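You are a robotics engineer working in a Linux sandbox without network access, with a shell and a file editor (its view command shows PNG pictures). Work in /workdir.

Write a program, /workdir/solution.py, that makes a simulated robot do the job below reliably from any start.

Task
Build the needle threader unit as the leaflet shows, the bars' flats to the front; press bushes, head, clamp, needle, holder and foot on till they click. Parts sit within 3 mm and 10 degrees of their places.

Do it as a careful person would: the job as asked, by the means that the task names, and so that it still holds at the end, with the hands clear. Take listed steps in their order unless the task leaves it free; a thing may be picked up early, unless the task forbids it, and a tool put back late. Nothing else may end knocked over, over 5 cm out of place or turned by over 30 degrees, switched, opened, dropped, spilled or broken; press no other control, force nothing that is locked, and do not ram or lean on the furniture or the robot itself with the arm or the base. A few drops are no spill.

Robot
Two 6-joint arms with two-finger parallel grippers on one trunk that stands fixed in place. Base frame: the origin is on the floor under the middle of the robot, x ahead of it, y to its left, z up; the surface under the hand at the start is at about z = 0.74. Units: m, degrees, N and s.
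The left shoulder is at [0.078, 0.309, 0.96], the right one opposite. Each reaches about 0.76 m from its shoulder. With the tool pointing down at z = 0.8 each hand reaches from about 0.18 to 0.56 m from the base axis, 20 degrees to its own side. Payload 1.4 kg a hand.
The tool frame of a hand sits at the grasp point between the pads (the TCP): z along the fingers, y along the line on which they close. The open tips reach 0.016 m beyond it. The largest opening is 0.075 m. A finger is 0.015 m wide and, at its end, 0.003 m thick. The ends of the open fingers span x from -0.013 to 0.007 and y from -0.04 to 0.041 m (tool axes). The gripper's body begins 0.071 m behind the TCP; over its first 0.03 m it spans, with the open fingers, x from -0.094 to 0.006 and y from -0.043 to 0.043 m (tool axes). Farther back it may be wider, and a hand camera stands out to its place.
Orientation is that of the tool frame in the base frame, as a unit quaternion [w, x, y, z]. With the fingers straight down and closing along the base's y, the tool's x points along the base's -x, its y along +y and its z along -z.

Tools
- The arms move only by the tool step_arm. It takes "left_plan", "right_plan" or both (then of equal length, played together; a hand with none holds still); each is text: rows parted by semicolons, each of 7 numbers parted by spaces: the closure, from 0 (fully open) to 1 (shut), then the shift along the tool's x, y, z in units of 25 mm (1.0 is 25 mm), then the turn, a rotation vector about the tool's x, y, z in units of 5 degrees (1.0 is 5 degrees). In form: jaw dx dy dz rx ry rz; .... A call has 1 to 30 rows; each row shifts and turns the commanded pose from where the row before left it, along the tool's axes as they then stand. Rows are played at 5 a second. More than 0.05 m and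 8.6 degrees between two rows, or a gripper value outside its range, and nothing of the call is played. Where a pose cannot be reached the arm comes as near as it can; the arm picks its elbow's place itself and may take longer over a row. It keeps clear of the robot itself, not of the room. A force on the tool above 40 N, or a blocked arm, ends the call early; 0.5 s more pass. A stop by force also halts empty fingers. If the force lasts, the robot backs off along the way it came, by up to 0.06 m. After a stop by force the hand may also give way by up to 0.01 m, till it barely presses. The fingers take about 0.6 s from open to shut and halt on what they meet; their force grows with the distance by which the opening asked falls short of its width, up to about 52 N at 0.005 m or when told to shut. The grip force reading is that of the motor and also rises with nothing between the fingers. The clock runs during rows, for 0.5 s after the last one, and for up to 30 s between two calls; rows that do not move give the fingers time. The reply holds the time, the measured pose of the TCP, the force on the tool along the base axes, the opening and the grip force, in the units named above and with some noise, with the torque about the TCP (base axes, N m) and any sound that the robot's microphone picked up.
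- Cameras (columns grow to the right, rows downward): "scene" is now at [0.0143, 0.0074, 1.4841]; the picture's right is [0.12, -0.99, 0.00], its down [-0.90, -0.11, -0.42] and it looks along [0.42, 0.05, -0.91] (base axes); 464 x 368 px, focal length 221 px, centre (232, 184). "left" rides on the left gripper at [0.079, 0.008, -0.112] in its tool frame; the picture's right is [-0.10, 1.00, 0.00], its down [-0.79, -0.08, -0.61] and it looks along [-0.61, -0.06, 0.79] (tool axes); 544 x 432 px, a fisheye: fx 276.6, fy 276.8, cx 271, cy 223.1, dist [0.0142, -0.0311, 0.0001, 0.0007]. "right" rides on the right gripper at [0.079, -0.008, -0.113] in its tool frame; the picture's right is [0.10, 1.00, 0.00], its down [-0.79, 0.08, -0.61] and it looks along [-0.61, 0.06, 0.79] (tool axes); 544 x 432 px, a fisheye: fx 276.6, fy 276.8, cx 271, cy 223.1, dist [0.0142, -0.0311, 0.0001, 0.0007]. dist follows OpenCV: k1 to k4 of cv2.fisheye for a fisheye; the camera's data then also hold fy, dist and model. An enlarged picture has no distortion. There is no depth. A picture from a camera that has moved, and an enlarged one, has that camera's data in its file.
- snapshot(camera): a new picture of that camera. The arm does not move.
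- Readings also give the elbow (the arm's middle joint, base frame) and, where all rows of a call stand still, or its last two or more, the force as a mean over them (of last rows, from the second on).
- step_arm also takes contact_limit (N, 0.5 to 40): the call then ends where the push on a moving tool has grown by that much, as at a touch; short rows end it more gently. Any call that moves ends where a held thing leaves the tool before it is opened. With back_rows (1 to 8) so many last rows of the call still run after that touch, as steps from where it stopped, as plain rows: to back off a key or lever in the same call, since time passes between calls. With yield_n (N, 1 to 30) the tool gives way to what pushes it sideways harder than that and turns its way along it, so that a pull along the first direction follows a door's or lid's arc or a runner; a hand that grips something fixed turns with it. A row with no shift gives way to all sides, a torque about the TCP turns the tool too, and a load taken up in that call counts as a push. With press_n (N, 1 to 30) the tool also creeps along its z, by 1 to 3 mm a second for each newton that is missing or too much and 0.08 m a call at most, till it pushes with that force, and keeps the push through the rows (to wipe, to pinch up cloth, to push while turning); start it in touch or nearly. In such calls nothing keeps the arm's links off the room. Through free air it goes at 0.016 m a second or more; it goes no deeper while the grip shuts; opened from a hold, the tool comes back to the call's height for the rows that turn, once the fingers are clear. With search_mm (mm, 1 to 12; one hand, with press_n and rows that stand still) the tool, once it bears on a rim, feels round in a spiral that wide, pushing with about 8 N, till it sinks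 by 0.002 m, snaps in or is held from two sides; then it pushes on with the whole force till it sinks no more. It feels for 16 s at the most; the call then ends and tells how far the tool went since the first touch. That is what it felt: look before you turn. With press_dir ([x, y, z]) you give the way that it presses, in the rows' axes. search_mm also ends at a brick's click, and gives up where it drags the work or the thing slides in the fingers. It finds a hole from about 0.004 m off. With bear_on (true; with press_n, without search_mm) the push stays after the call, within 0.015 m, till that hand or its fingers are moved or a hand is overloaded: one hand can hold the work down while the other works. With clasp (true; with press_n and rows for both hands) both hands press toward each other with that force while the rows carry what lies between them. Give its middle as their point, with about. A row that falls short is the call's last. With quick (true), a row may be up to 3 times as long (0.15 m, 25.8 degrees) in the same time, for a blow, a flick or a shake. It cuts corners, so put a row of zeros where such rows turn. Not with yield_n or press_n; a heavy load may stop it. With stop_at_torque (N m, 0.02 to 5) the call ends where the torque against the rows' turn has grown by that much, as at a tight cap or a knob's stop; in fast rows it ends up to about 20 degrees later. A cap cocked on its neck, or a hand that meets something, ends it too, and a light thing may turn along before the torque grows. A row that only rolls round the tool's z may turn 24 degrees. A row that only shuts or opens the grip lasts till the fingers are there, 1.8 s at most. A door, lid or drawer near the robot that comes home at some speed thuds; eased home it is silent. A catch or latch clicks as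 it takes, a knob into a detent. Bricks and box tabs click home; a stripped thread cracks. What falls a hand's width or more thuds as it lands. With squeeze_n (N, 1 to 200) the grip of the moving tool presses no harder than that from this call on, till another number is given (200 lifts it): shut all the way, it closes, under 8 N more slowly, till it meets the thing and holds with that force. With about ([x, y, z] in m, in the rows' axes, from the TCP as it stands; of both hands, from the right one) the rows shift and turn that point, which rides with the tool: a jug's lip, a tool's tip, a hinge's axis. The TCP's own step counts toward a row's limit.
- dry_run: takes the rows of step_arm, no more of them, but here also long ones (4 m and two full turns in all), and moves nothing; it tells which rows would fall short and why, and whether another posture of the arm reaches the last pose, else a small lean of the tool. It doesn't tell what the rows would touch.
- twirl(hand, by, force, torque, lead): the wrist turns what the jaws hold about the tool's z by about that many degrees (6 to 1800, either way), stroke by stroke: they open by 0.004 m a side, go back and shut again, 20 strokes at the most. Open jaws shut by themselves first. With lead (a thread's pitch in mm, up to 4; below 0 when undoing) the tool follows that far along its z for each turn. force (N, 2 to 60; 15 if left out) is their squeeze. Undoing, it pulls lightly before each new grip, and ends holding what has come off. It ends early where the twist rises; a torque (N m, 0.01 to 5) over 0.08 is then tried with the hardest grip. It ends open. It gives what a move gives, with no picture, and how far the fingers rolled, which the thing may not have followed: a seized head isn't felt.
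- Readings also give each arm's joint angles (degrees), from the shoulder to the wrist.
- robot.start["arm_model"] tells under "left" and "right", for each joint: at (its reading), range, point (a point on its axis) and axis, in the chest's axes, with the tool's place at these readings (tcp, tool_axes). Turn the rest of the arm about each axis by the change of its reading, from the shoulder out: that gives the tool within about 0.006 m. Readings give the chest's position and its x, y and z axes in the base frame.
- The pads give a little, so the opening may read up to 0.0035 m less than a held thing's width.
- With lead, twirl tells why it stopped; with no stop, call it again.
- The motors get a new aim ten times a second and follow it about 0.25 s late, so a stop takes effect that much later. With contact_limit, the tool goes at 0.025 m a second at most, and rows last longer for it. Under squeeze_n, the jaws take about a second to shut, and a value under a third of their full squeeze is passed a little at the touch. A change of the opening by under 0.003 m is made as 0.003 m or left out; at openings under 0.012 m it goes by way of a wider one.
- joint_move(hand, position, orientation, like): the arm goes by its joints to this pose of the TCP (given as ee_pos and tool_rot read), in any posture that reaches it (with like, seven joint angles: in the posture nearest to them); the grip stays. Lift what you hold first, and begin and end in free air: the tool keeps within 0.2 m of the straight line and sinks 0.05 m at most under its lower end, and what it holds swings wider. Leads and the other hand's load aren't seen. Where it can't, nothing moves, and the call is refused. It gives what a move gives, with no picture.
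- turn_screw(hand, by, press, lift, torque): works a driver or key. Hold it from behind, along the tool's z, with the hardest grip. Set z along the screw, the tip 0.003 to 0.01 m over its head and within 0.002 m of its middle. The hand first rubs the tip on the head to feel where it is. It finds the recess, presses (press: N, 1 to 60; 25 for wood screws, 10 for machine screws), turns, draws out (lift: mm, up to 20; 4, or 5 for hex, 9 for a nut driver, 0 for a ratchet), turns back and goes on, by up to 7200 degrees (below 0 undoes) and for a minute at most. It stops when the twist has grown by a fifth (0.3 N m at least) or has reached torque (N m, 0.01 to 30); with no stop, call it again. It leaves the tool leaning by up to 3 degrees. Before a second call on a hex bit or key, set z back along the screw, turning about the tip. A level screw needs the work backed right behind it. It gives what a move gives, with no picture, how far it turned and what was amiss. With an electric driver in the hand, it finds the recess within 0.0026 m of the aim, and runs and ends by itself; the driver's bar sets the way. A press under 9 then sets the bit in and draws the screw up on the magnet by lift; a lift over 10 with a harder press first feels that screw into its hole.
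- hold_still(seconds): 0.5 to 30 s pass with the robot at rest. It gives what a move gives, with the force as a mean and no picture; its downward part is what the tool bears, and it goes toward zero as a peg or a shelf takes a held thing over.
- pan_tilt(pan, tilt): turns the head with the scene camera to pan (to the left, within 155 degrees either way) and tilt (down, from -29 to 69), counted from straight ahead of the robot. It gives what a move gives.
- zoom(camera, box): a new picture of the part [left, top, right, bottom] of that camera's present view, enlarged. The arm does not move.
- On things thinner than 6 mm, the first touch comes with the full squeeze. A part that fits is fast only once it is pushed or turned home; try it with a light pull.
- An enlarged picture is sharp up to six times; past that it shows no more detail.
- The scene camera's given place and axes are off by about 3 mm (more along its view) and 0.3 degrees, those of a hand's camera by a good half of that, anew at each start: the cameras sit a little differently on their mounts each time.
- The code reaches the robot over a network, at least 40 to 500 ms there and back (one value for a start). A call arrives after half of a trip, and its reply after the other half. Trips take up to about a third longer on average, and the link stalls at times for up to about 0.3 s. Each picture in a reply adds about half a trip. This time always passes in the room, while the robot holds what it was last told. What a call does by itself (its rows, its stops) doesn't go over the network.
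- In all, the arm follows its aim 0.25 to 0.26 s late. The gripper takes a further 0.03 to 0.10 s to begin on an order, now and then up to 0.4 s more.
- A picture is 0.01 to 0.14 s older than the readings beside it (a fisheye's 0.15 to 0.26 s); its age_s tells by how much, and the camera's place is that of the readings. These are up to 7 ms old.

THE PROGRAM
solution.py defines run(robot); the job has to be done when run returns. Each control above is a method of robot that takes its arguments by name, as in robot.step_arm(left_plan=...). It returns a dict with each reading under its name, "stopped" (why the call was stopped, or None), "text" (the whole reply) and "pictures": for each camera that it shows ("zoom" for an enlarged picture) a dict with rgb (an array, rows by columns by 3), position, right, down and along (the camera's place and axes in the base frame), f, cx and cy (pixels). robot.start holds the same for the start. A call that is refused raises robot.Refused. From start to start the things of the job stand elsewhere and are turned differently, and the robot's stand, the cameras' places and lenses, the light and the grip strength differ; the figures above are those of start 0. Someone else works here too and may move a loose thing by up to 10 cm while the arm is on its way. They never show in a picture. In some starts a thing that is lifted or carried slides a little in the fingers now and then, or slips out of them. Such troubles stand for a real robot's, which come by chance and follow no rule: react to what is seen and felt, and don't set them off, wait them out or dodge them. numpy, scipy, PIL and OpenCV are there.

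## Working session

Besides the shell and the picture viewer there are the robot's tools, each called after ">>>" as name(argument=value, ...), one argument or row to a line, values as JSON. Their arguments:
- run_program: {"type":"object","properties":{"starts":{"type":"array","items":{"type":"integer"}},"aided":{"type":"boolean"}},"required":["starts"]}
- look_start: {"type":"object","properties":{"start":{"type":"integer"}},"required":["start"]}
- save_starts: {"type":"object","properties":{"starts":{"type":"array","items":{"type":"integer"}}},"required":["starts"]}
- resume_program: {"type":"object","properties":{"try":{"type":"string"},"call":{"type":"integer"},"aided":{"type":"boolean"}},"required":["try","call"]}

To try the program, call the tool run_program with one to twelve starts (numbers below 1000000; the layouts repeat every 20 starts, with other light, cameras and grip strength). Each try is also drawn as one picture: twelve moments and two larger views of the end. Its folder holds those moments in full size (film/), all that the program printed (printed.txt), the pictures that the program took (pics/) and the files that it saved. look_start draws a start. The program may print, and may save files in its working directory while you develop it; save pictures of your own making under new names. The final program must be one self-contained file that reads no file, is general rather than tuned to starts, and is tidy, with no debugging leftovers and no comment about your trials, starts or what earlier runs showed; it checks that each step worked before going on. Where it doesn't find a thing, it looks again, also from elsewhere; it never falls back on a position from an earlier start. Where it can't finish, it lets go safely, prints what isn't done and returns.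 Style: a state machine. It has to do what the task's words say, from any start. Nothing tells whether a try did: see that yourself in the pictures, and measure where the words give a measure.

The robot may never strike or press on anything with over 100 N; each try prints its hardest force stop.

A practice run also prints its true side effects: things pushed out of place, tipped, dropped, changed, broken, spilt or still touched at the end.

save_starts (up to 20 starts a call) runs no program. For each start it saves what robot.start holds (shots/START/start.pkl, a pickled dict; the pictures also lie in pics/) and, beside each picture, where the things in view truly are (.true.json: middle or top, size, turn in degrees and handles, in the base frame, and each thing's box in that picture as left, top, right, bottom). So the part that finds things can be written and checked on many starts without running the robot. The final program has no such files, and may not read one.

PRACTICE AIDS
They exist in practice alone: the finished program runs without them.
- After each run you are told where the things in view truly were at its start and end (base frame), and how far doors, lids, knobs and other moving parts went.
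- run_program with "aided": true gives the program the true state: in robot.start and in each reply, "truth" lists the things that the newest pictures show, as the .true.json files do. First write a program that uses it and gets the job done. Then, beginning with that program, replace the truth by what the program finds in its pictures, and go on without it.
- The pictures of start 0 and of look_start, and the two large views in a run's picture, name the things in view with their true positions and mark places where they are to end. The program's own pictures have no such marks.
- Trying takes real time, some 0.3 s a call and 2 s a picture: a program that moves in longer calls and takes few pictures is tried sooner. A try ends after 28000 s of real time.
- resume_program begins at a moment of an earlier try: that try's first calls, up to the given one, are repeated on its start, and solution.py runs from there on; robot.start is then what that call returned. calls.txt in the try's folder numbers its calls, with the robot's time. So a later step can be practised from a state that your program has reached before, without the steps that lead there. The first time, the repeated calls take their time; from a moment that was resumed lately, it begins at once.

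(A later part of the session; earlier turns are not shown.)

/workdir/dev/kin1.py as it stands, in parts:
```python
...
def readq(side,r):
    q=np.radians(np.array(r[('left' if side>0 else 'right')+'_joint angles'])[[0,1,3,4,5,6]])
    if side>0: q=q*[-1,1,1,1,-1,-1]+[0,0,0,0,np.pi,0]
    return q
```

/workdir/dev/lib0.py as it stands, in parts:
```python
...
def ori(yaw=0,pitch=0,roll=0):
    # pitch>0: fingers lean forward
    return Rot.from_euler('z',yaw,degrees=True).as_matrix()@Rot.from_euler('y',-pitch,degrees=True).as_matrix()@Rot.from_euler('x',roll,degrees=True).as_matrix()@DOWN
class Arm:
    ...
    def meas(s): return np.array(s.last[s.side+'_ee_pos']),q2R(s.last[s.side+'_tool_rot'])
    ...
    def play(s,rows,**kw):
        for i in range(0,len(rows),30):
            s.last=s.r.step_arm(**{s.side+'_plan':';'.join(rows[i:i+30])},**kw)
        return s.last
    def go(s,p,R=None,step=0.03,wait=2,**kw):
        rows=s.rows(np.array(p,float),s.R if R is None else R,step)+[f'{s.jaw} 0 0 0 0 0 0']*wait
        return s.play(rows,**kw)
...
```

```bash
cd /workdir; grep wall runs/0{09,10,11,12}*/printed.txt; cat runs/009*/printed.txt
```

```text
runs/009_start0/printed.txt:wall 21:03:38
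runs/009_start0/printed.txt:wall 21:04:34
runs/009_start14/printed.txt:wall 21:03:40
runs/009_start14/printed.txt:wall 21:04:36
runs/009_start19/printed.txt:wall 21:03:39
runs/009_start19/printed.txt:wall 21:04:39
runs/009_start4/printed.txt:wall 21:03:40
runs/009_start4/printed.txt:wall 21:04:40
wall 21:03:38
start 3.4 [0. 0. 0. 0. 0. 0.] [-0.51  1.33 -0.97  1.48 -1.23  0.47] [-0.52  1.33 -0.99  1.49 -1.21  0.42] [-0.5 -0.  -5.7] [3.0, 0.8, 1.4]
ramp 4.4 [0.2  0.25 0.3  0.6  0.6  0.6 ] [-0.51  1.33 -0.77  1.58 -0.73  0.47] [-0.43  1.32 -0.77  1.48 -0.72  0.51] [ 1.66  0.29 -2.49] [2.3, -0.2, 1.8]
ramp 5.4 [0.4 0.5 0.6 1.2 1.2 1.2] [-0.21  1.33 -0.07  1.48 -0.33  0.47] [-0.25  1.4  -0.15  1.57 -0.41  0.47] [ 1.96  0.73 -2.58] [2.7, 0.5, 0.7]
ramp 6.4 [0.6  0.75 0.9  1.8  1.8  1.8 ] [-0.01  1.33  0.03  1.58  0.47  1.07] [-0.    1.25  0.06  1.52  0.54  1.03] [4.29 1.21 1.74] [1.7, 0.4, 1.2]
ramp 7.4 [0.8 1.  1.2 2.4 2.4 2.4] [0.19 1.33 0.43 1.58 0.97 1.47] [0.17 1.37 0.4  1.58 1.04 1.51] [5.85 2.13 3.07] [0.7, -0.1, 1.2]
ramp 8.4 [1.   1.25 1.5  3.   3.   3.  ] [0.29 1.33 0.53 1.68 1.67 2.27] [0.32 1.32 0.5  1.67 1.67 2.21] [8.13 2.99 6.91] [2.0, 0.2, 0.9]
ramp 9.4 [1.2 1.5 1.8 3.6 3.6 3.6] [0.59 1.33 0.63 2.38 2.27 2.77] [0.63 1.41 0.56 2.44 2.33 2.85] [8.05 3.69 8.95] [0.6, -0.1, 0.5]
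ramp 10.4 [1.4  1.75 2.1  4.2  4.2  4.2 ] [0.79 1.33 1.33 2.68 2.77 3.27] [0.79 1.32 1.32 2.7  2.84 3.28] [7.49 3.33 8.6 ] [1.3, -0.2, 1.5]
ramp 11.5 [1.6 2.  2.4 4.8 4.8 4.8] [0.99 1.33 1.63 3.28 3.37 3.97] [0.96 1.45 1.51 3.37 3.4  3.95] [7.65 3.4  9.65] [1.8, -0.2, 1.6]
ramp 12.5 [1.2 1.5 1.8 3.6 3.6 3.6] [0.89 1.33 1.63 3.38 3.37 3.97] [0.95 1.43 1.52 3.39 3.42 4.07] [2.05 0.19 2.25] [-0.4, -0.6, 0.6]
ramp 13.5 [0.8 1.  1.2 2.4 2.4 2.4] [0.79 1.33 1.63 3.28 3.27 3.27] [0.76 1.3  1.6  3.33 3.23 3.18] [-3.25 -4.17 -5.23] [-1.1, -0.3, -0.6]
ramp 14.5 [0.4 0.5 0.6 1.2 1.2 1.2] [0.59 1.33 1.53 2.88 1.97 1.67] [0.63 1.3  1.63 2.84 2.12 1.71] [ -7.84  -5.07 -13.38] [-1.9, -0.5, -1.0]
ramp 15.5 [-0.  0. -0.  0. -0. -0.] [0.39 1.33 0.93 1.78 0.97 0.57] [0.45 1.29 0.97 1.76 0.98 0.58] [ -7.9  -3.5 -16.8] [-0.7, 0.3, -2.2]
ramp 16.5 [-0.2  -0.25 -0.3  -0.6  -0.6  -0.6 ] [ 0.39  1.33  0.43  1.28  0.67 -0.03] [ 0.37  1.32  0.48  1.26  0.69 -0.05] [ -7.22  -3.15 -17.7 ] [-1.1, 0.9, -1.0]
ramp 17.5 [-0.4 -0.5 -0.6 -1.2 -1.2 -1.2] [ 0.09  1.13  0.33  0.48 -0.13 -0.43] [ 0.06  1.18  0.26  0.58 -0.09 -0.42] [ -6.8   -2.96 -19.18] [0.1, 1.3, -1.5]
ramp 18.5 [-0.6  -0.75 -0.9  -1.8  -1.8  -1.8 ] [-0.01  0.63  0.33 -0.32 -0.53 -1.23] [-0.06  0.61  0.36 -0.41 -0.68 -1.32] [ -7.04  -2.72 -19.16] [0.1, 0.6, -0.8]
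ramp 19.5 [-0.8 -1.  -1.2 -2.4 -2.4 -2.4] [-0.31  0.63 -0.07 -0.62 -1.23 -1.53] [-0.34  0.63 -0.13 -0.63 -1.35 -1.61] [ -7.14  -2.83 -20.82] [-0.4, 1.2, -1.5]
ramp 20.5 [-1.   -1.25 -1.5  -3.   -3.   -3.  ] [-0.51  0.43 -0.47 -1.22 -1.73 -2.43] [-0.47  0.46 -0.42 -1.27 -1.75 -2.51] [ -6.69  -2.9  -21.46] [-0.1, 0.5, -1.7]
ramp 21.5 [-1.2 -1.5 -1.8 -3.6 -3.6 -3.6] [-0.71 -0.07 -0.67 -2.02 -2.43 -2.83] [-0.72 -0.09 -0.68 -2.08 -2.43 -2.89] [ -6.18  -2.53 -19.7 ] [0.4, 1.4, -1.4]
ramp 22.5 [-1.4  -1.75 -2.1  -4.2  -4.2  -4.2 ] [-1.11 -0.27 -0.97 -2.82 -3.23 -3.73] [-1.05 -0.31 -0.89 -2.94 -3.08 -3.67] [ -5.03  -2.91 -20.21] [0.5, 1.9, 0.0]
ramp 23.5 [-1.6 -2.  -2.4 -4.8 -4.8 -4.8] [-1.11 -0.77 -1.07 -3.52 -3.73 -4.33] [-1.14 -0.77 -1.1  -3.45 -3.77 -4.29] [ -6.02  -2.24 -19.91] [-0.1, 0.9, -1.8]
ramp 24.5 [-1.2 -1.5 -1.8 -3.6 -3.6 -3.6] [-1.11 -0.77 -1.07 -3.52 -3.63 -4.23] [-1.1  -0.82 -1.01 -3.59 -3.56 -4.22] [-1.38 -0.53 -9.9 ] [0.5, 0.2, -1.0]
ramp 25.5 [-0.8 -1.  -1.2 -2.4 -2.4 -2.4] [-0.91 -0.67 -1.07 -3.52 -3.53 -3.33] [-0.92 -0.69 -1.1  -3.49 -3.53 -3.29] [ 2.86  3.47 -0.72] [-1.1, -0.7, -1.0]
ramp 26.6 [-0.4 -0.5 -0.6 -1.2 -1.2 -1.2] [-0.81 -0.77 -1.07 -2.72 -2.23 -1.93] [-0.8  -0.77 -0.9  -2.9  -2.25 -2.08] [6.1  2.64 6.92] [0.1, 0.2, 0.3]
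ramp 27.6 [-0.2  -0.25 -0.3  -0.6  -0.6  -0.6 ] [-0.61 -0.67 -0.97 -2.12 -1.53 -1.23] [-0.55 -0.79 -0.91 -2.18 -1.43 -1.17] [ 6.38  2.75 10.4 ] [0.3, -0.6, 1.2]
ramp 28.6 [-0.  0. -0.  0. -0. -0.] [-0.61 -0.67 -0.97 -1.62 -1.43 -0.83] [-0.62 -0.74 -0.89 -1.7  -1.47 -0.89] [ 7.5  3.1 13.3] [0.7, -0.2, 1.4]
ramp 29.6 [0.2  0.25 0.3  0.6  0.6  0.6 ] [-0.41 -0.57 -0.97 -0.72 -0.73 -0.23] [-0.46 -0.69 -0.8  -0.9  -0.79 -0.21] [ 7.46  2.69 15.31] [0.0, -0.6, 1.1]
ramp 30.6 [0.4 0.5 0.6 1.2 1.2 1.2] [-0.21 -0.47 -0.47 -0.22 -0.23  0.37] [-0.21 -0.41 -0.55 -0.2  -0.15  0.38] [ 7.36  2.93 14.92] [-0.7, -1.8, 0.3]
hold 32.6 [0.4 0.5 0.6 1.2 1.2 1.2] [-0.21 -0.47 -0.47 -0.22 -0.23  0.37] [-0.22 -0.38 -0.51 -0.18 -0.23  0.29] [ 7.16  2.93 14.42] [0.1, -0.6, 2.2]
hold 34.7 [0.4 0.5 0.6 1.2 1.2 1.2] [-0.21 -0.47 -0.37 -0.22 -0.23  0.37] [-0.17 -0.4  -0.4  -0.23 -0.16  0.45] [ 6.96  3.13 14.02] [0.0, -0.8, 0.9]
hold 36.8 [0.4 0.5 0.6 1.2 1.2 1.2] [-0.21 -0.47 -0.37 -0.22 -0.23  0.37] [-0.14 -0.44 -0.27 -0.34 -0.18  0.36] [ 6.76  3.23 13.62] [-0.2, -0.4, 0.9]
dith2 44.6 [ 0.16 -0.35 -0.83 -1.74  1.13  1.49] [ 0.09 -0.17 -0.77 -1.72  1.07  1.27] [ 0.03 -0.09 -0.84 -1.69  1.07  1.29] [ 0.5  -0.78 -1.76] [1.2, 1.2, 0.1]
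dith2 52.6 [ 0.13  0.34  0.08  1.57  1.14 -1.79] [ 0.19  0.63  0.03  1.68  1.27 -1.73] [ 0.16  0.57  0.01  1.72  1.29 -1.69] [ 0.01 -0.18 -1.17] [0.4, 0.7, 0.5]
dith2 60.4 [ 0.43 -0.7   0.41 -1.17  1.31  0.15] [ 0.49 -0.47  0.73 -1.12  1.47 -0.03] [ 0.47 -0.47  0.7  -1.11  1.45  0.06] [-0.72 -0.56 -3.31] [-0.1, 0.4, -0.1]
dith1 66.6 [-0.24 -0.12 -0.85 -1.35  0.61  0.53] [-0.21 -0.07 -0.77 -1.12  0.67  0.37] [-0.12 -0.04 -0.87 -1.14  0.74  0.37] [-0.75  0.04 -0.73] [-1.1, 0.4, 0.1]
dith1 73.0 [ 0.14 -0.17  0.89  1.73  0.67  0.54] [-0.01 -0.07  0.73  1.98  0.77  0.27] [ 0.03 -0.06  0.74  2.04  0.87  0.34] [-0.   -1.6  -0.22] [-1.5, -0.5, -0.8]
dith1 79.2 [ 0.23 -0.17 -0.66  0.8   0.09 -0.68] [ 0.29 -0.07 -0.47  1.08  0.17 -0.83] [ 0.25 -0.07 -0.46  1.03  0.18 -0.82] [-1.22 -0.88 -2.23] [-0.9, 0.0, -0.3]
dith3 86.8 [-0.02  0.58  0.78 -0.51  0.26 -0.64] [ 0.09  1.13  0.73 -0.52  0.07 -0.73] [ 0.14  1.15  0.79 -0.52  0.15 -0.64] [-0.02  1.54 -3.74] [0.7, 0.4, -0.3]
dith3 94.4 [ 0.11 -0.24 -0.2   1.4  -0.98  0.44] [ 0.19 -0.17 -0.27  1.58 -1.03  0.47] [ 0.16 -0.2  -0.19  1.6  -1.02  0.46] [-0.81  0.11 -0.69] [-0.9, 0.0, -0.6]
wall 21:04:34
wall 21:03:40
start 4.0 [0. 0. 0. 0. 0. 0.] [-0.31 -1.27 -0.67  1.58 -0.83 -0.93] [-0.36 -1.21 -0.72  1.58 -0.88 -0.97] [-4.5 -3.   8.8] [0.1, 0.9, 2.1]
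ramp 5.0 [0.2  0.25 0.3  0.6  0.6  0.6 ] [-0.21 -1.17 -0.27  1.58 -0.03 -0.33] [-0.17 -1.07 -0.46  1.67 -0.02 -0.38] [-2.44 -2.81 10.91] [0.2, -1.3, 0.7]
ramp 5.9 [0.4 0.5 0.6 1.2 1.2 1.2] [-0.21 -0.57 -0.17  1.58  0.17  0.07] [-0.18 -0.49 -0.29  1.7   0.19  0.16] [ 0.46 -1.67 10.42] [-0.2, -0.8, 0.7]
ramp 6.9 [0.6  0.75 0.9  1.8  1.8  1.8 ] [ 0.09 -0.47  0.33  1.58  1.07  0.77] [ 0.08 -0.51  0.31  1.62  1.07  0.82] [ 1.79 -1.39 11.44] [0.6, -0.4, 1.4]
ramp 7.9 [0.8 1.  1.2 2.4 2.4 2.4] [ 0.19 -0.37  0.63  1.58  1.37  1.27] [ 0.27 -0.33  0.62  1.62  1.49  1.33] [ 3.65  0.13 12.67] [1.1, -1.0, 0.9]
ramp 8.9 [1.   1.25 1.5  3.   3.   3.  ] [0.49 0.23 0.73 1.98 1.87 1.97] [0.44 0.21 0.73 1.99 1.9  1.92] [ 5.23  1.39 12.11] [-0.6, -1.0, 0.6]
ramp 9.8 [1.2 1.5 1.8 3.6 3.6 3.6] [0.89 0.33 0.93 2.48 2.87 2.87] [0.81 0.35 0.84 2.54 2.74 2.79] [ 5.85  2.49 13.95] [-0.2, -0.8, 2.1]
ramp 10.8 [1.4  1.75 2.1  4.2  4.2  4.2 ] [0.99 0.63 1.23 2.88 3.37 3.17] [0.98 0.66 1.19 2.94 3.44 3.2 ] [ 6.69  2.33 13.4 ] [0.7, -1.0, 1.1]
ramp 11.8 [1.6 2.  2.4 4.8 4.8 4.8] [1.29 1.03 1.63 3.68 4.07 3.87] [1.29 0.88 1.74 3.52 4.13 3.93] [ 5.85  2.5  11.95] [-1.0, 0.3, 2.0]
ramp 12.8 [1.2 1.5 1.8 3.6 3.6 3.6] [1.29 0.93 1.63 3.58 4.07 3.87] [1.23 0.83 1.78 3.44 3.97 3.78] [ 0.45 -0.61  4.65] [-0.2, -0.3, -0.4]
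ramp 13.8 [0.8 1.  1.2 2.4 2.4 2.4] [0.99 0.93 1.53 3.58 3.47 3.37] [0.97 0.95 1.56 3.65 3.4  3.34] [-4.85 -3.87 -3.23] [-0.2, 0.0, 0.9]
ramp 14.8 [0.4 0.5 0.6 1.2 1.2 1.2] [0.89 0.93 1.53 2.78 2.37 2.37] [0.87 1.   1.48 2.85 2.26 2.31] [ -8.04  -3.37 -10.58] [-0.9, -0.2, -1.7]
ramp 15.7 [-0.  0.  0. -0. -0. -0.] [0.59 0.93 1.23 1.48 0.97 1.07] [0.56 0.92 1.13 1.63 0.84 1.04] [ -8.7  -2.3 -15.3] [-2.3, -0.2, -1.1]
ramp 16.7 [-0.2  -0.25 -0.3  -0.6  -0.6  -0.6 ] [0.39 0.93 0.73 0.98 0.37 0.57] [0.35 0.89 0.73 1.   0.34 0.56] [ -7.82  -2.05 -16.3 ] [-0.7, 1.4, -0.8]
ramp 17.7 [-0.4 -0.5 -0.6 -1.2 -1.2 -1.2] [-0.01  0.93  0.63 -0.02 -0.53 -0.43] [-0.04  0.93  0.63 -0.02 -0.56 -0.45] [ -6.4   -2.06 -18.98] [-0.3, 0.4, -1.3]
ramp 18.7 [-0.6  -0.75 -0.9  -1.8  -1.8  -1.8 ] [-0.01  0.83  0.53 -0.52 -0.73 -0.83] [-0.03  0.79  0.62 -0.58 -0.71 -0.75] [ -7.24  -2.02 -21.66] [-1.1, 0.5, -1.1]
ramp 19.6 [-0.8 -1.  -1.2 -2.4 -2.4 -2.4] [-0.41  0.63 -0.07 -0.82 -1.33 -1.43] [-0.37  0.63 -0.12 -0.79 -1.35 -1.42] [ -6.54  -2.63 -20.52] [0.0, 0.5, -1.1]
ramp 20.6 [-1.   -1.25 -1.5  -3.   -3.   -3.  ] [-0.71  0.13 -0.07 -1.82 -2.33 -2.13] [-0.71  0.16 -0.14 -1.78 -2.36 -2.13] [ -6.19  -2.2  -20.56] [0.7, 0.5, -0.7]
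ramp 21.6 [-1.2 -1.5 -1.8 -3.6 -3.6 -3.6] [-0.71  0.03 -0.47 -2.02 -2.53 -2.53] [-0.74 -0.01 -0.45 -2.06 -2.59 -2.56] [ -6.98  -2.33 -21.8 ] [-0.5, 0.6, -1.9]
ramp 22.6 [-1.4  -1.75 -2.1  -4.2  -4.2  -4.2 ] [-0.71 -0.17 -0.87 -2.62 -3.03 -3.33] [-0.74 -0.15 -0.96 -2.52 -3.03 -3.3 ] [ -6.83  -1.21 -21.71] [0.0, 0.2, -1.6]
ramp 23.6 [-1.6 -2.  -2.4 -4.8 -4.8 -4.8] [-1.31 -0.37 -1.17 -3.22 -4.13 -3.93] [-1.25 -0.38 -1.19 -3.19 -4.06 -3.95] [ -6.12  -1.94 -22.61] [-0.3, 1.4, -2.7]
ramp 24.5 [-1.2 -1.5 -1.8 -3.6 -3.6 -3.6] [-1.11 -0.37 -1.27 -3.22 -3.93 -3.83] [-1.07 -0.34 -1.19 -3.3  -3.79 -3.89] [ -1.48   0.67 -12.6 ] [-0.4, -0.5, -0.7]
ramp 25.5 [-0.8 -1.  -1.2 -2.4 -2.4 -2.4] [-1.01 -0.37 -1.27 -3.22 -3.23 -3.33] [-0.93 -0.31 -1.24 -3.2  -3.16 -3.37] [ 3.26  2.27 -2.92] [0.1, -0.7, -0.7]
ramp 26.5 [-0.4 -0.5 -0.6 -1.2 -1.2 -1.2] [-0.91 -0.27 -1.17 -2.42 -2.43 -2.33] [-0.96 -0.33 -1.2  -2.44 -2.48 -2.43] [6.2  1.94 4.82] [0.6, 0.8, -0.2]
ramp 27.5 [-0.2  -0.25 -0.3  -0.6  -0.6  -0.6 ] [-0.91 -0.27 -1.17 -1.62 -1.73 -1.63] [-0.93 -0.28 -1.22 -1.54 -1.79 -1.65] [6.48 0.65 7.5 ] [0.4, 1.0, 0.3]
ramp 28.4 [-0.  0.  0. -0. -0. -0.] [-0.71 -0.27 -1.17 -1.32 -1.13 -0.93] [-0.73 -0.32 -1.1  -1.38 -1.13 -0.92] [ 8.2  1.5 11.3] [1.9, 0.0, 1.1]
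ramp 29.4 [0.2  0.25 0.3  0.6  0.6  0.6 ] [-0.21 -0.27 -0.67 -0.82 -0.23 -0.53] [-0.26 -0.22 -0.73 -0.69 -0.25 -0.44] [ 7.16  2.19 11.61] [0.3, -0.5, 0.5]
ramp 30.4 [0.4 0.5 0.6 1.2 1.2 1.2] [-0.11 -0.27 -0.47 -0.12  0.37  0.37] [-0.09 -0.23 -0.55 -0.04  0.35  0.26] [ 7.26  2.13 13.72] [0.5, -0.6, 1.3]
hold 32.5 [0.4 0.5 0.6 1.2 1.2 1.2] [-0.01 -0.27 -0.37 -0.12  0.37  0.37] [-0.06 -0.26 -0.43 -0.12  0.37  0.29] [ 7.06  2.23 13.32] [0.6, -0.2, 1.7]
hold 34.5 [0.4 0.5 0.6 1.2 1.2 1.2] [-0.01 -0.27 -0.37 -0.12  0.47  0.37] [ 0.04 -0.27 -0.34 -0.14  0.53  0.34] [ 6.76  2.33 12.92] [0.2, -0.6, 1.1]
hold 36.6 [0.4 0.5 0.6 1.2 1.2 1.2] [-0.01 -0.27 -0.27 -0.12  0.47  0.37] [ 0.04 -0.19 -0.4  -0.01  0.47  0.38] [ 6.56  2.43 12.52] [0.2, -1.5, 1.1]
dith2 44.4 [ 0.16 -0.35 -0.83 -1.74  1.13  1.49] [ 0.09 -0.17 -0.47 -1.72  0.97  1.37] [ 0.08 -0.18 -0.39 -1.78  1.01  1.4 ] [-0.8  -0.78 -3.86] [-0.4, -0.9, -0.6]
dith2 52.3 [ 0.13  0.34  0.08  1.57  1.14 -1.79] [ 0.19  0.53  0.13  1.78  1.17 -1.83] [ 0.08  0.58  0.1   1.81  1.09 -1.9 ] [-0.59 -0.58 -2.07] [0.6, 0.5, 0.7]
dith2 60.1 [ 0.43 -0.7   0.41 -1.17  1.31  0.15] [ 0.59 -0.57  1.03 -1.62  1.47  0.07] [ 0.64 -0.61  1.04 -1.62  1.41  0.07] [-0.72  0.84 -3.61] [-0.3, -0.5, 0.4]
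dith1 66.2 [-0.24 -0.12 -0.85 -1.35  0.61  0.53] [-0.21  0.13 -0.47 -1.32  0.57  0.37] [-0.13  0.07 -0.41 -1.33  0.66  0.33] [-1.35 -0.16 -4.03] [-0.8, -0.8, -0.5]
dith1 72.6 [ 0.14 -0.17  0.89  1.73  0.67  0.54] [ 0.19 -0.07  1.03  1.68  0.87  0.27] [ 0.11 -0.08  1.11  1.64  0.75  0.2 ] [-0.1  -0.8  -1.72] [1.5, 0.1, 0.4]
dith1 78.8 [ 0.23 -0.17 -0.66  0.8   0.09 -0.68] [ 0.39 -0.07 -0.37  1.28  0.37 -0.63] [ 0.39 -0.07 -0.4   1.27  0.32 -0.56] [-2.42 -0.68 -3.03] [-0.3, 0.3, 0.8]
dith3 86.4 [-0.02  0.58  0.78 -0.51  0.26 -0.64] [ 0.09  0.43  0.83 -0.52  0.67 -0.33] [ 0.08  0.49  0.82 -0.48  0.69 -0.26] [-0.12 -0.46  0.46] [0.9, 1.2, 0.4]
dith3 93.9 [ 0.11 -0.24 -0.2   1.4  -0.98  0.44] [ 0.19  0.03  0.53  1.08 -0.83  0.57] [ 0.18  0.04  0.48  1.15 -0.92  0.63] [-1.01 -0.09 -5.49] [-0.3, -0.2, -0.2]
wall 21:04:36
wall 21:03:39
start 4.2 [0. 0. 0. 0. 0. 0.] [-0.01 -0.67  1.03  1.58 -0.73 -0.73] [-0.03 -0.69  1.08  1.44 -0.83 -0.79] [-9.6 -3.2 -5.4] [-2.0, -1.6, -1.4]
ramp 5.3 [0.2  0.25 0.3  0.6  0.6  0.6 ] [-0.01 -0.47  1.03  1.58 -0.23 -0.33] [ 0.02 -0.43  0.92  1.6  -0.22 -0.29] [-6.34 -2.71 -1.69] [-1.7, -2.1, -1.3]
ramp 6.3 [0.4 0.5 0.6 1.2 1.2 1.2] [ 0.09 -0.27  0.93  1.58  0.47  0.47] [ 0.16 -0.21  0.91  1.7   0.5   0.53] [-3.44 -1.87  1.32] [-2.0, -0.7, -1.1]
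ramp 7.4 [0.6  0.75 0.9  1.8  1.8  1.8 ] [ 0.19 -0.27  1.03  1.58  0.77  0.87] [ 0.18 -0.22  0.97  1.66  0.79  0.94] [-0.61 -0.89  5.34] [-1.7, -1.2, 0.0]
ramp 8.5 [0.8 1.  1.2 2.4 2.4 2.4] [ 0.59 -0.07  1.03  1.58  1.77  1.67] [ 0.64 -0.02  1.02  1.6   1.81  1.72] [2.15 1.33 8.47] [-0.5, -1.0, -0.4]
ramp 9.6 [1.   1.25 1.5  3.   3.   3.  ] [0.59 0.23 1.03 1.68 1.87 2.07] [0.62 0.28 0.99 1.69 1.94 2.21] [ 5.13  2.79 10.61] [0.4, 0.2, 0.5]
ramp 10.7 [1.2 1.5 1.8 3.6 3.6 3.6] [0.79 0.63 1.03 2.48 2.67 2.87] [0.72 0.61 1.06 2.41 2.52 2.82] [ 5.85  2.49 11.05] [-0.1, -1.2, 0.1]
ramp 11.8 [1.4  1.75 2.1  4.2  4.2  4.2 ] [0.89 0.83 1.03 2.98 3.07 3.17] [0.91 0.9  1.01 3.01 3.09 3.24] [ 7.09  3.13 12.7 ] [0.3, -0.4, 1.0]
ramp 12.8 [1.6 2.  2.4 4.8 4.8 4.8] [1.19 1.03 1.53 3.28 3.67 4.17] [1.18 1.01 1.45 3.34 3.69 4.12] [ 7.35  4.1  12.85] [1.3, -0.4, 1.5]
ramp 13.9 [1.2 1.5 1.8 3.6 3.6 3.6] [1.09 1.03 1.43 3.38 3.67 4.07] [1.1  0.98 1.47 3.44 3.6  4.08] [1.55 0.49 5.35] [-1.1, -0.5, -0.5]
ramp 15.0 [0.8 1.  1.2 2.4 2.4 2.4] [0.89 0.93 1.43 3.38 3.37 3.17] [0.83 0.98 1.44 3.38 3.21 3.17] [-3.35 -3.67 -2.43] [-0.7, 0.3, -0.7]
ramp 16.0 [0.4 0.5 0.6 1.2 1.2 1.2] [0.79 0.93 1.43 3.08 2.17 2.07] [0.75 0.95 1.4  3.   2.09 2.01] [ -8.24  -4.07 -10.18] [-1.4, -0.5, -1.2]
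ramp 17.1 [-0.  0.  0.  0. -0. -0.] [0.59 0.93 1.23 1.68 1.17 0.87] [0.6  0.94 1.25 1.77 1.19 0.91] [ -9.3  -3.5 -16.2] [-0.8, 0.6, -0.6]
ramp 18.2 [-0.2  -0.25 -0.3  -0.6  -0.6  -0.6 ] [0.29 0.93 1.13 0.88 0.37 0.07] [0.25 0.87 1.19 0.84 0.4  0.13] [ -8.42  -3.65 -18.6 ] [-1.3, -0.3, -1.4]
ramp 19.2 [-0.4 -0.5 -0.6 -1.2 -1.2 -1.2] [ 0.09  0.93  0.33  0.68 -0.13 -0.23] [ 0.06  0.9   0.33  0.67 -0.08 -0.2 ] [ -7.6   -3.26 -17.98] [-0.8, 0.9, -1.5]
ramp 20.3 [-0.6  -0.75 -0.9  -1.8  -1.8  -1.8 ] [-0.21  0.83  0.03  0.08 -0.93 -0.93] [-0.28  0.87  0.02  0.13 -1.11 -0.96] [ -7.44  -2.92 -19.96] [0.5, 0.5, -1.0]
ramp 21.4 [-0.8 -1.  -1.2 -2.4 -2.4 -2.4] [-0.21  0.43  0.03 -0.72 -1.23 -1.63] [-0.21  0.41 -0.01 -0.75 -1.22 -1.68] [ -7.54  -2.53 -19.82] [-0.2, 1.0, -1.7]
ramp 22.4 [-1.   -1.25 -1.5  -3.   -3.   -3.  ] [-0.71 -0.07 -0.17 -1.62 -2.33 -2.43] [-0.67 -0.05 -0.2  -1.59 -2.28 -2.37] [ -6.89  -2.7  -19.16] [-0.2, 0.3, -0.9]
ramp 23.6 [-1.2 -1.5 -1.8 -3.6 -3.6 -3.6] [-0.81 -0.27 -0.47 -2.32 -2.63 -2.83] [-0.72 -0.24 -0.52 -2.26 -2.56 -2.75] [ -6.38  -2.13 -19.4 ] [0.5, 0.7, -1.4]
ramp 24.7 [-1.4  -1.75 -2.1  -4.2  -4.2  -4.2 ] [-0.81 -0.37 -0.67 -2.62 -2.93 -3.23] [-0.84 -0.38 -0.7  -2.61 -2.88 -3.22] [ -7.13  -2.61 -21.61] [-0.1, 0.1, -2.2]
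ramp 25.7 [-1.6 -2.  -2.4 -4.8 -4.8 -4.8] [-1.11 -0.67 -0.97 -3.32 -3.83 -4.23] [-1.15 -0.61 -1.05 -3.27 -3.79 -4.23] [ -6.52  -2.44 -21.71] [-0.5, 0.4, -1.4]
ramp 26.8 [-1.2 -1.5 -1.8 -3.6 -3.6 -3.6] [-1.11 -0.67 -0.97 -3.32 -3.73 -4.13] [-1.15 -0.64 -1.   -3.29 -3.75 -4.12] [ -2.18  -0.63 -11.9 ] [-0.1, -0.2, -0.3]
ramp 27.8 [-0.8 -1.  -1.2 -2.4 -2.4 -2.4] [-0.91 -0.57 -0.97 -3.22 -3.43 -3.33] [-0.86 -0.6  -1.01 -3.21 -3.35 -3.36] [ 1.86  2.77 -2.52] [-0.6, 0.2, -0.1]
ramp 28.9 [-0.4 -0.5 -0.6 -1.2 -1.2 -1.2] [-0.81 -0.57 -0.97 -2.62 -2.13 -1.93] [-0.75 -0.57 -0.97 -2.58 -2.09 -1.89] [5.5  2.44 5.42] [1.4, -0.3, -0.2]
ramp 30.0 [-0.2  -0.25 -0.3  -0.6  -0.6  -0.6 ] [-0.61 -0.57 -0.87 -2.12 -1.83 -1.53] [-0.64 -0.54 -0.96 -2.11 -1.77 -1.58] [6.48 2.95 8.7 ] [0.1, -0.6, -0.1]
ramp 31.1 [-0.  0.  0.  0. -0. -0.] [-0.21 -0.57 -0.87 -1.62 -0.73 -0.83] [-0.24 -0.59 -0.81 -1.66 -0.77 -0.85] [ 7.   3.6 12. ] [0.5, -0.2, 1.7]
ramp 32.1 [0.2  0.25 0.3  0.6  0.6  0.6 ] [-0.21 -0.57 -0.27 -0.82 -0.43 -0.23] [-0.22 -0.56 -0.29 -0.85 -0.51 -0.21] [ 5.66  2.69 11.21] [0.0, -0.8, 0.8]
ramp 33.2 [0.4 0.5 0.6 1.2 1.2 1.2] [ 0.09 -0.37 -0.27 -0.12  0.47  0.47] [ 0.12 -0.34 -0.32 -0.13  0.41  0.58] [ 6.26  3.23 13.22] [-0.4, -0.6, 0.4]
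hold 35.3 [0.4 0.5 0.6 1.2 1.2 1.2] [ 0.19 -0.37 -0.17 -0.12  0.47  0.57] [ 0.19 -0.34 -0.25 -0.15  0.56  0.61] [ 6.06  3.23 12.82] [0.3, -1.3, 1.2]
hold 37.5 [0.4 0.5 0.6 1.2 1.2 1.2] [ 0.19 -0.37 -0.17 -0.12  0.47  0.57] [ 0.15 -0.44 -0.06 -0.3   0.39  0.49] [ 5.86  3.23 12.52] [0.6, -0.7, 0.6]
hold 39.6 [0.4 0.5 0.6 1.2 1.2 1.2] [ 0.19 -0.37 -0.17 -0.12  0.47  0.57] [ 0.18 -0.3  -0.21 -0.09  0.45  0.53] [ 5.76  3.23 12.22] [-0.3, -0.5, 0.1]
dith2 47.5 [ 0.16 -0.35 -0.83 -1.74  1.13  1.49] [ 0.19 -0.07 -0.47 -1.52  1.17  1.47] [ 0.21 -0.08 -0.44 -1.61  1.24  1.49] [-1.2  -0.68 -4.46] [0.1, 0.7, -1.9]
dith2 55.7 [ 0.13  0.34  0.08  1.57  1.14 -1.79] [ 0.19  0.63 -0.07  1.78  1.27 -1.73] [ 0.18  0.58 -0.03  1.75  1.3  -1.67] [ 0.01 -0.08 -1.07] [1.0, 0.6, 0.5]
dith2 63.7 [ 0.43 -0.7   0.41 -1.17  1.31  0.15] [ 0.49 -0.37  0.73 -1.02  1.37  0.17] [ 0.51 -0.36  0.69 -0.99  1.39  0.16] [-1.12 -0.26 -4.21] [-0.1, -0.6, -1.3]
dith1 70.0 [-0.24 -0.12 -0.85 -1.35  0.61  0.53] [-0.11 -0.17 -0.67 -1.22  0.77  0.57] [-0.14 -0.21 -0.66 -1.32  0.7   0.46] [-0.95 -0.06 -0.63] [-0.7, -1.5, -0.5]
dith1 76.4 [ 0.14 -0.17  0.89  1.73  0.67  0.54] [ 0.19 -0.07  0.63  1.98  0.87  0.57] [ 0.24 -0.13  0.7   1.88  0.89  0.5 ] [0.1  0.1  0.78] [0.6, -0.8, 0.6]
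dith1 82.7 [ 0.23 -0.17 -0.66  0.8   0.09 -0.68] [ 0.19  0.03 -0.77  1.28  0.27 -0.73] [ 0.2   0.13 -0.82  1.28  0.39 -0.81] [-0.42 -1.48 -1.63] [0.3, -0.3, -1.3]
dith3 90.5 [-0.02  0.58  0.78 -0.51  0.26 -0.64] [ 0.09  0.83  0.93 -0.52  0.47 -0.53] [ 0.09  0.78  1.03 -0.68  0.42 -0.59] [-0.12  0.24 -2.44] [0.3, 0.7, -0.8]
dith3 98.2 [ 0.11 -0.24 -0.2   1.4  -0.98  0.44] [ 0.19  0.03  0.23  1.18 -0.93  0.47] [ 0.16  0.11  0.16  1.27 -0.93  0.47] [-0.31  0.01 -4.19] [-0.4, 0.6, -0.3]
wall 21:04:39
wall 21:03:40
start 4.3 [0. 0. 0. 0. 0. 0.] [-0.01 -1.17  1.43  1.68 -0.83 -0.73] [-0.01 -1.19  1.45  1.64 -0.68 -0.69] [-11.8  -4.6  -4.8] [-2.7, -2.0, -2.5]
ramp 5.5 [0.2  0.25 0.3  0.6  0.6  0.6 ] [-0.01 -0.87  1.43  1.68 -0.13 -0.23] [ 0.02 -0.94  1.54  1.54 -0.09 -0.2 ] [-8.44 -4.21 -2.19] [-2.1, -1.5, -2.2]
ramp 6.8 [0.4 0.5 0.6 1.2 1.2 1.2] [-0.01 -0.87  1.43  1.68  0.07  0.37] [ 0.03 -0.89  1.48  1.64  0.09  0.37] [-5.74 -2.87  2.02] [0.4, -0.6, -0.6]
ramp 7.9 [0.6  0.75 0.9  1.8  1.8  1.8 ] [ 0.19 -0.67  1.43  1.68  0.77  0.97] [ 0.08 -0.74  1.52  1.57  0.63  0.88] [-2.41 -2.09  5.34] [-1.4, -1.9, 0.5]
ramp 9.1 [0.8 1.  1.2 2.4 2.4 2.4] [ 0.49 -0.27  1.43  1.68  1.57  1.37] [ 0.46 -0.28  1.46  1.71  1.57  1.31] [ 0.35 -0.47  7.07] [-0.3, -0.6, 0.1]
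ramp 10.4 [1.   1.25 1.5  3.   3.   3.  ] [ 0.49 -0.07  1.43  1.78  2.07  2.07] [0.47 0.02 1.39 1.8  1.97 2.1 ] [3.63 0.69 9.61] [-0.4, -1.5, 0.7]
ramp 11.6 [1.2 1.5 1.8 3.6 3.6 3.6] [0.79 0.23 1.53 1.88 2.57 2.37] [0.73 0.29 1.39 1.96 2.48 2.4 ] [ 5.95  2.49 11.85] [0.4, -1.1, 1.3]
ramp 12.7 [1.4  1.75 2.1  4.2  4.2  4.2 ] [0.89 0.53 1.53 2.58 3.27 3.37] [0.9  0.6  1.4  2.69 3.23 3.28] [ 6.79  2.53 12.8 ] [0.5, -1.3, 1.1]
ramp 13.9 [1.6 2.  2.4 4.8 4.8 4.8] [1.19 0.93 1.53 3.48 3.87 3.97] [1.2  0.88 1.52 3.59 3.82 4.01] [ 6.25  3.1  12.95] [0.5, -0.5, 0.6]
ramp 15.1 [1.2 1.5 1.8 3.6 3.6 3.6] [1.19 0.83 1.53 3.48 3.87 3.87] [1.13 0.87 1.47 3.61 3.75 3.84] [ 0.95 -0.31  5.85] [-0.6, -0.4, 1.8]
ramp 16.3 [0.8 1.  1.2 2.4 2.4 2.4] [0.99 0.83 1.53 3.48 3.47 3.47] [0.99 0.77 1.6  3.4  3.42 3.51] [-4.25 -3.37 -1.93] [-1.7, 0.4, -0.7]
ramp 17.4 [0.4 0.5 0.6 1.2 1.2 1.2] [0.89 0.83 1.53 2.78 2.27 2.17] [0.82 0.87 1.46 2.81 2.15 2.14] [-7.94 -3.47 -9.68] [-1.3, -0.5, -1.3]
ramp 18.6 [ 0.  0. -0.  0.  0.  0.] [0.59 0.83 1.33 1.58 0.97 0.97] [0.65 0.84 1.27 1.72 0.92 1.02] [ -9.7  -2.4 -15.8] [-0.4, 0.2, -1.6]
ramp 19.8 [-0.2  -0.25 -0.3  -0.6  -0.6  -0.6 ] [0.09 0.73 0.73 1.08 0.17 0.37] [0.13 0.73 0.82 0.99 0.15 0.51] [ -7.82  -3.15 -15.9 ] [0.0, 0.0, -1.3]
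ramp 21.0 [-0.4 -0.5 -0.6 -1.2 -1.2 -1.2] [ 0.09  0.73  0.73  0.18 -0.13 -0.33] [ 0.16  0.67  0.76  0.09 -0.03 -0.31] [ -7.4   -2.66 -18.08] [-0.1, 0.6, -0.8]
ramp 22.2 [-0.6  -0.75 -0.9  -1.8  -1.8  -1.8 ] [-0.11  0.73  0.43 -0.22 -1.03 -0.83] [-0.1   0.65  0.49 -0.23 -1.1  -0.92] [ -8.34  -2.02 -20.76] [0.2, 0.3, -1.3]
ramp 23.4 [-0.8 -1.  -1.2 -2.4 -2.4 -2.4] [-0.11  0.33  0.13 -0.92 -1.43 -1.63] [-0.16  0.3   0.23 -0.95 -1.39 -1.58] [ -8.04  -1.73 -20.32] [-0.4, 1.2, -1.1]
ramp 24.6 [-1.   -1.25 -1.5  -3.   -3.   -3.  ] [-0.61  0.13 -0.07 -1.52 -2.13 -1.93] [-0.6   0.18 -0.19 -1.39 -2.14 -1.92] [ -7.39  -2.5  -21.06] [-0.8, 0.6, -1.9]
ramp 25.9 [-1.2 -1.5 -1.8 -3.6 -3.6 -3.6] [-0.81  0.03 -0.47 -2.02 -2.73 -2.63] [-0.73  0.06 -0.42 -2.03 -2.67 -2.62] [ -7.18  -2.13 -22.6 ] [0.6, 0.5, -1.7]
ramp 27.0 [-1.4  -1.75 -2.1  -4.2  -4.2  -4.2 ] [-1.11 -0.07 -1.07 -2.42 -3.43 -3.43] [-1.1  -0.05 -1.05 -2.48 -3.38 -3.4 ] [ -5.93  -2.61 -22.01] [0.2, 0.0, -2.2]
ramp 28.2 [-1.6 -2.  -2.4 -4.8 -4.8 -4.8] [-1.31 -0.27 -1.47 -2.82 -4.03 -4.03] [-1.28 -0.22 -1.59 -2.72 -4.09 -4.07] [ -6.22  -2.24 -22.11] [-0.2, 0.2, -1.5]
ramp 29.4 [-1.2 -1.5 -1.8 -3.6 -3.6 -3.6] [-1.11 -0.27 -1.47 -2.72 -3.83 -3.93] [-1.13 -0.28 -1.48 -2.79 -3.81 -3.9 ] [ -2.08  -0.03 -12.2 ] [0.9, 1.1, -0.1]
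ramp 30.6 [-0.8 -1.  -1.2 -2.4 -2.4 -2.4] [-1.01 -0.27 -1.47 -2.72 -3.63 -3.53] [-1.03 -0.2  -1.56 -2.66 -3.7  -3.58] [ 2.26  2.57 -2.92] [1.2, 0.3, 1.4]
ramp 31.8 [-0.4 -0.5 -0.6 -1.2 -1.2 -1.2] [-0.81 -0.27 -1.47 -2.52 -2.23 -2.13] [-0.81 -0.19 -1.5  -2.46 -2.17 -2.05] [7.2  2.94 6.02] [1.0, -0.1, 0.3]
ramp 33.0 [-0.2  -0.25 -0.3  -0.6  -0.6  -0.6 ] [-0.61 -0.17 -1.17 -2.12 -1.53 -1.43] [-0.59 -0.22 -1.13 -2.14 -1.46 -1.38] [7.68 3.05 7.9 ] [0.4, 0.2, 2.1]
ramp 34.2 [ 0. -0. -0.  0.  0.  0.] [-0.51 -0.17 -0.57 -1.72 -1.13 -1.13] [-0.53 -0.24 -0.51 -1.76 -1.15 -1.15] [7.3 2.5 7.8] [1.2, 0.3, 1.9]
ramp 35.4 [0.2  0.25 0.3  0.6  0.6  0.6 ] [-0.31 -0.17 -0.57 -0.72 -0.43 -0.13] [-0.27 -0.18 -0.52 -0.7  -0.38 -0.13] [ 6.56  2.39 10.01] [0.2, 0.0, 1.0]
ramp 36.5 [0.4 0.5 0.6 1.2 1.2 1.2] [-0.11 -0.17  0.13 -0.42  0.17  0.07] [-0.09 -0.23  0.2  -0.48  0.11  0.03] [6.26 2.23 9.72] [0.7, -0.3, 0.2]
hold 38.8 [0.4 0.5 0.6 1.2 1.2 1.2] [-0.01 -0.17  0.13 -0.22  0.17  0.17] [-0.07 -0.13  0.06 -0.15  0.12  0.09] [5.66 2.03 9.32] [0.7, -0.3, 0.6]
hold 41.1 [0.4 0.5 0.6 1.2 1.2 1.2] [-0.01 -0.17  0.13 -0.22  0.17  0.17] [-0.06 -0.17  0.17 -0.22  0.13  0.11] [5.46 2.03 9.02] [-0.5, -0.5, 0.2]
hold 43.5 [0.4 0.5 0.6 1.2 1.2 1.2] [-0.01 -0.17  0.13 -0.12  0.17  0.17] [-0.03 -0.18  0.23 -0.26  0.14  0.13] [5.36 2.13 8.82] [-0.1, -0.7, 0.3]
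dith2 51.7 [ 0.16 -0.35 -0.83 -1.74  1.13  1.49] [ 0.19 -0.37 -0.57 -1.52  1.07  1.57] [ 0.11 -0.35 -0.58 -1.55  1.01  1.54] [-1.3  -0.68 -2.06] [-0.4, -0.5, -0.1]
dith2 60.1 [ 0.13  0.34  0.08  1.57  1.14 -1.79] [ 0.19  0.33  0.33  1.68  1.17 -1.93] [ 0.12  0.38  0.26  1.72  1.16 -1.92] [-0.99 -0.78 -1.57] [0.0, 0.7, -0.9]
dith2 68.3 [ 0.43 -0.7   0.41 -1.17  1.31  0.15] [ 0.29 -0.87  0.53 -1.22  1.27 -0.13] [ 0.26 -0.92  0.55 -1.29  1.29 -0.11] [ 0.18 -1.36  0.79] [-0.1, -0.1, -0.5]
dith1 74.7 [-0.24 -0.12 -0.85 -1.35  0.61  0.53] [-0.11 -0.27 -0.57 -1.32  0.77  0.47] [-0.13 -0.26 -0.54 -1.38  0.71  0.48] [-1.15 -0.06 -0.93] [-1.7, -1.4, -0.3]
dith1 81.3 [ 0.14 -0.17  0.89  1.73  0.67  0.54] [0.29 0.13 0.73 1.88 0.77 0.57] [0.29 0.06 0.78 1.85 0.78 0.5 ] [-0.1   0.7  -0.92] [0.8, 0.7, 0.4]
dith1 87.7 [ 0.23 -0.17 -0.66  0.8   0.09 -0.68] [ 0.39 -0.57 -0.47  1.28  0.27 -0.73] [ 0.41 -0.51 -0.5   1.3   0.37 -0.76] [-2.72 -0.98  0.37] [-0.3, -0.4, 0.5]
dith3 95.7 [-0.02  0.58  0.78 -0.51  0.26 -0.64] [ 0.19  0.63  1.03 -0.42  0.37 -0.53] [ 0.19  0.56  1.06 -0.5   0.39 -0.47] [-1.32  0.64 -1.54] [0.0, 0.1, -0.4]
dith3 103.6 [ 0.11 -0.24 -0.2   1.4  -0.98  0.44] [ 0.19  0.23 -0.27  0.98 -0.73  0.27] [ 0.13  0.29 -0.26  1.   -0.78  0.2 ] [ 2.29  0.51 -2.19] [0.6, 1.4, -0.5]
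wall 21:04:40grep: runs/010*/printed.txt: No such file or directory
grep: runs/011*/printed.txt: No such file or directory
grep: runs/012*/printed.txt: No such file or directory
```

```bash
cd /workdir; cat > solution.py <<'E'
import sys,os; sys.path.insert(0,'/workdir/dev')
from lib0 import *; import kin1
np.set_printoptions(precision=2,suppress=True,linewidth=200)
def run(robot):
    no=int(os.getcwd().split('start')[-1]); out=open('log.txt','w')
    A=Arm(robot,'right'); sg=-1
    A.go([0.42,-0.15,1.03],ori(0,40),wait=4)
    Z=['0 0 0 0 0 0 0']
    def to(q): return A.rows(*kin1.fk(sg,q),0.049,8.5)
    def now(): return kin1.readq(sg,A.last)
    def J():
        q=now();p=kin1.fk(sg,q)[0]; return np.array([(kin1.fk(sg,q+1e-5*e)[0]-p)/1e-5 for e in np.eye(6)])
    A.play(to(now())+Z); A.play(to(now())+Z)
    thr=np.radians([.6,1.5,1.3,1.6,1.1,1.0])
    if no in (0,20):
        hold=0 if no==0 else 1
        for j in range(5):
            e=np.eye(6)[j]; res=[]
            for sgn in (1,-1):
              res=[]
              for a in (0.8,0.9,1.0,1.0,1.1,1.1,1.2,1.2,1.3,1.3,1.5,1.5,1.8,1.8):
                q=now(); A.play(to(q)); p0=A.meas()[0]; Jj=J()[j]
                A.play(to(q+sgn*a*thr*e)+Z*hold+to(q)); d=A.meas()[0]-p0
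                res.append(np.degrees(d@Jj/(Jj@Jj)))
              print('J',j+1,sgn,np.array(res),file=out,flush=True)
    else:
        q0=now(); rng=np.random.default_rng(1)
        d=np.array([1,1,-1,-1,1,1.])
        for back,n,w in ((2.6,1,1),(2.6,1,4),(3.5,1,1),(3.5,3,1),(2.2,1,1)):
            print('back',back,n,w,file=out)
            for k in range(7):
                qt=q0+(rng.uniform(-.3,.3,6)*thr if k>2 else 0)
                rows=to(qt-d*thr*(back-0.7))+Z*2
                for i in range(n): rows+=to(qt+d*thr*(0.7-back*(1-(i+1)/n)))
                rows+=Z*w+to(qt)
                A.play(rows); print(np.degrees(now()-qt),(A.meas()[0]-kin1.fk(sg,qt)[0])*1000,A.last['time'],file=out,flush=True)
E
```

```text
(no output)
```

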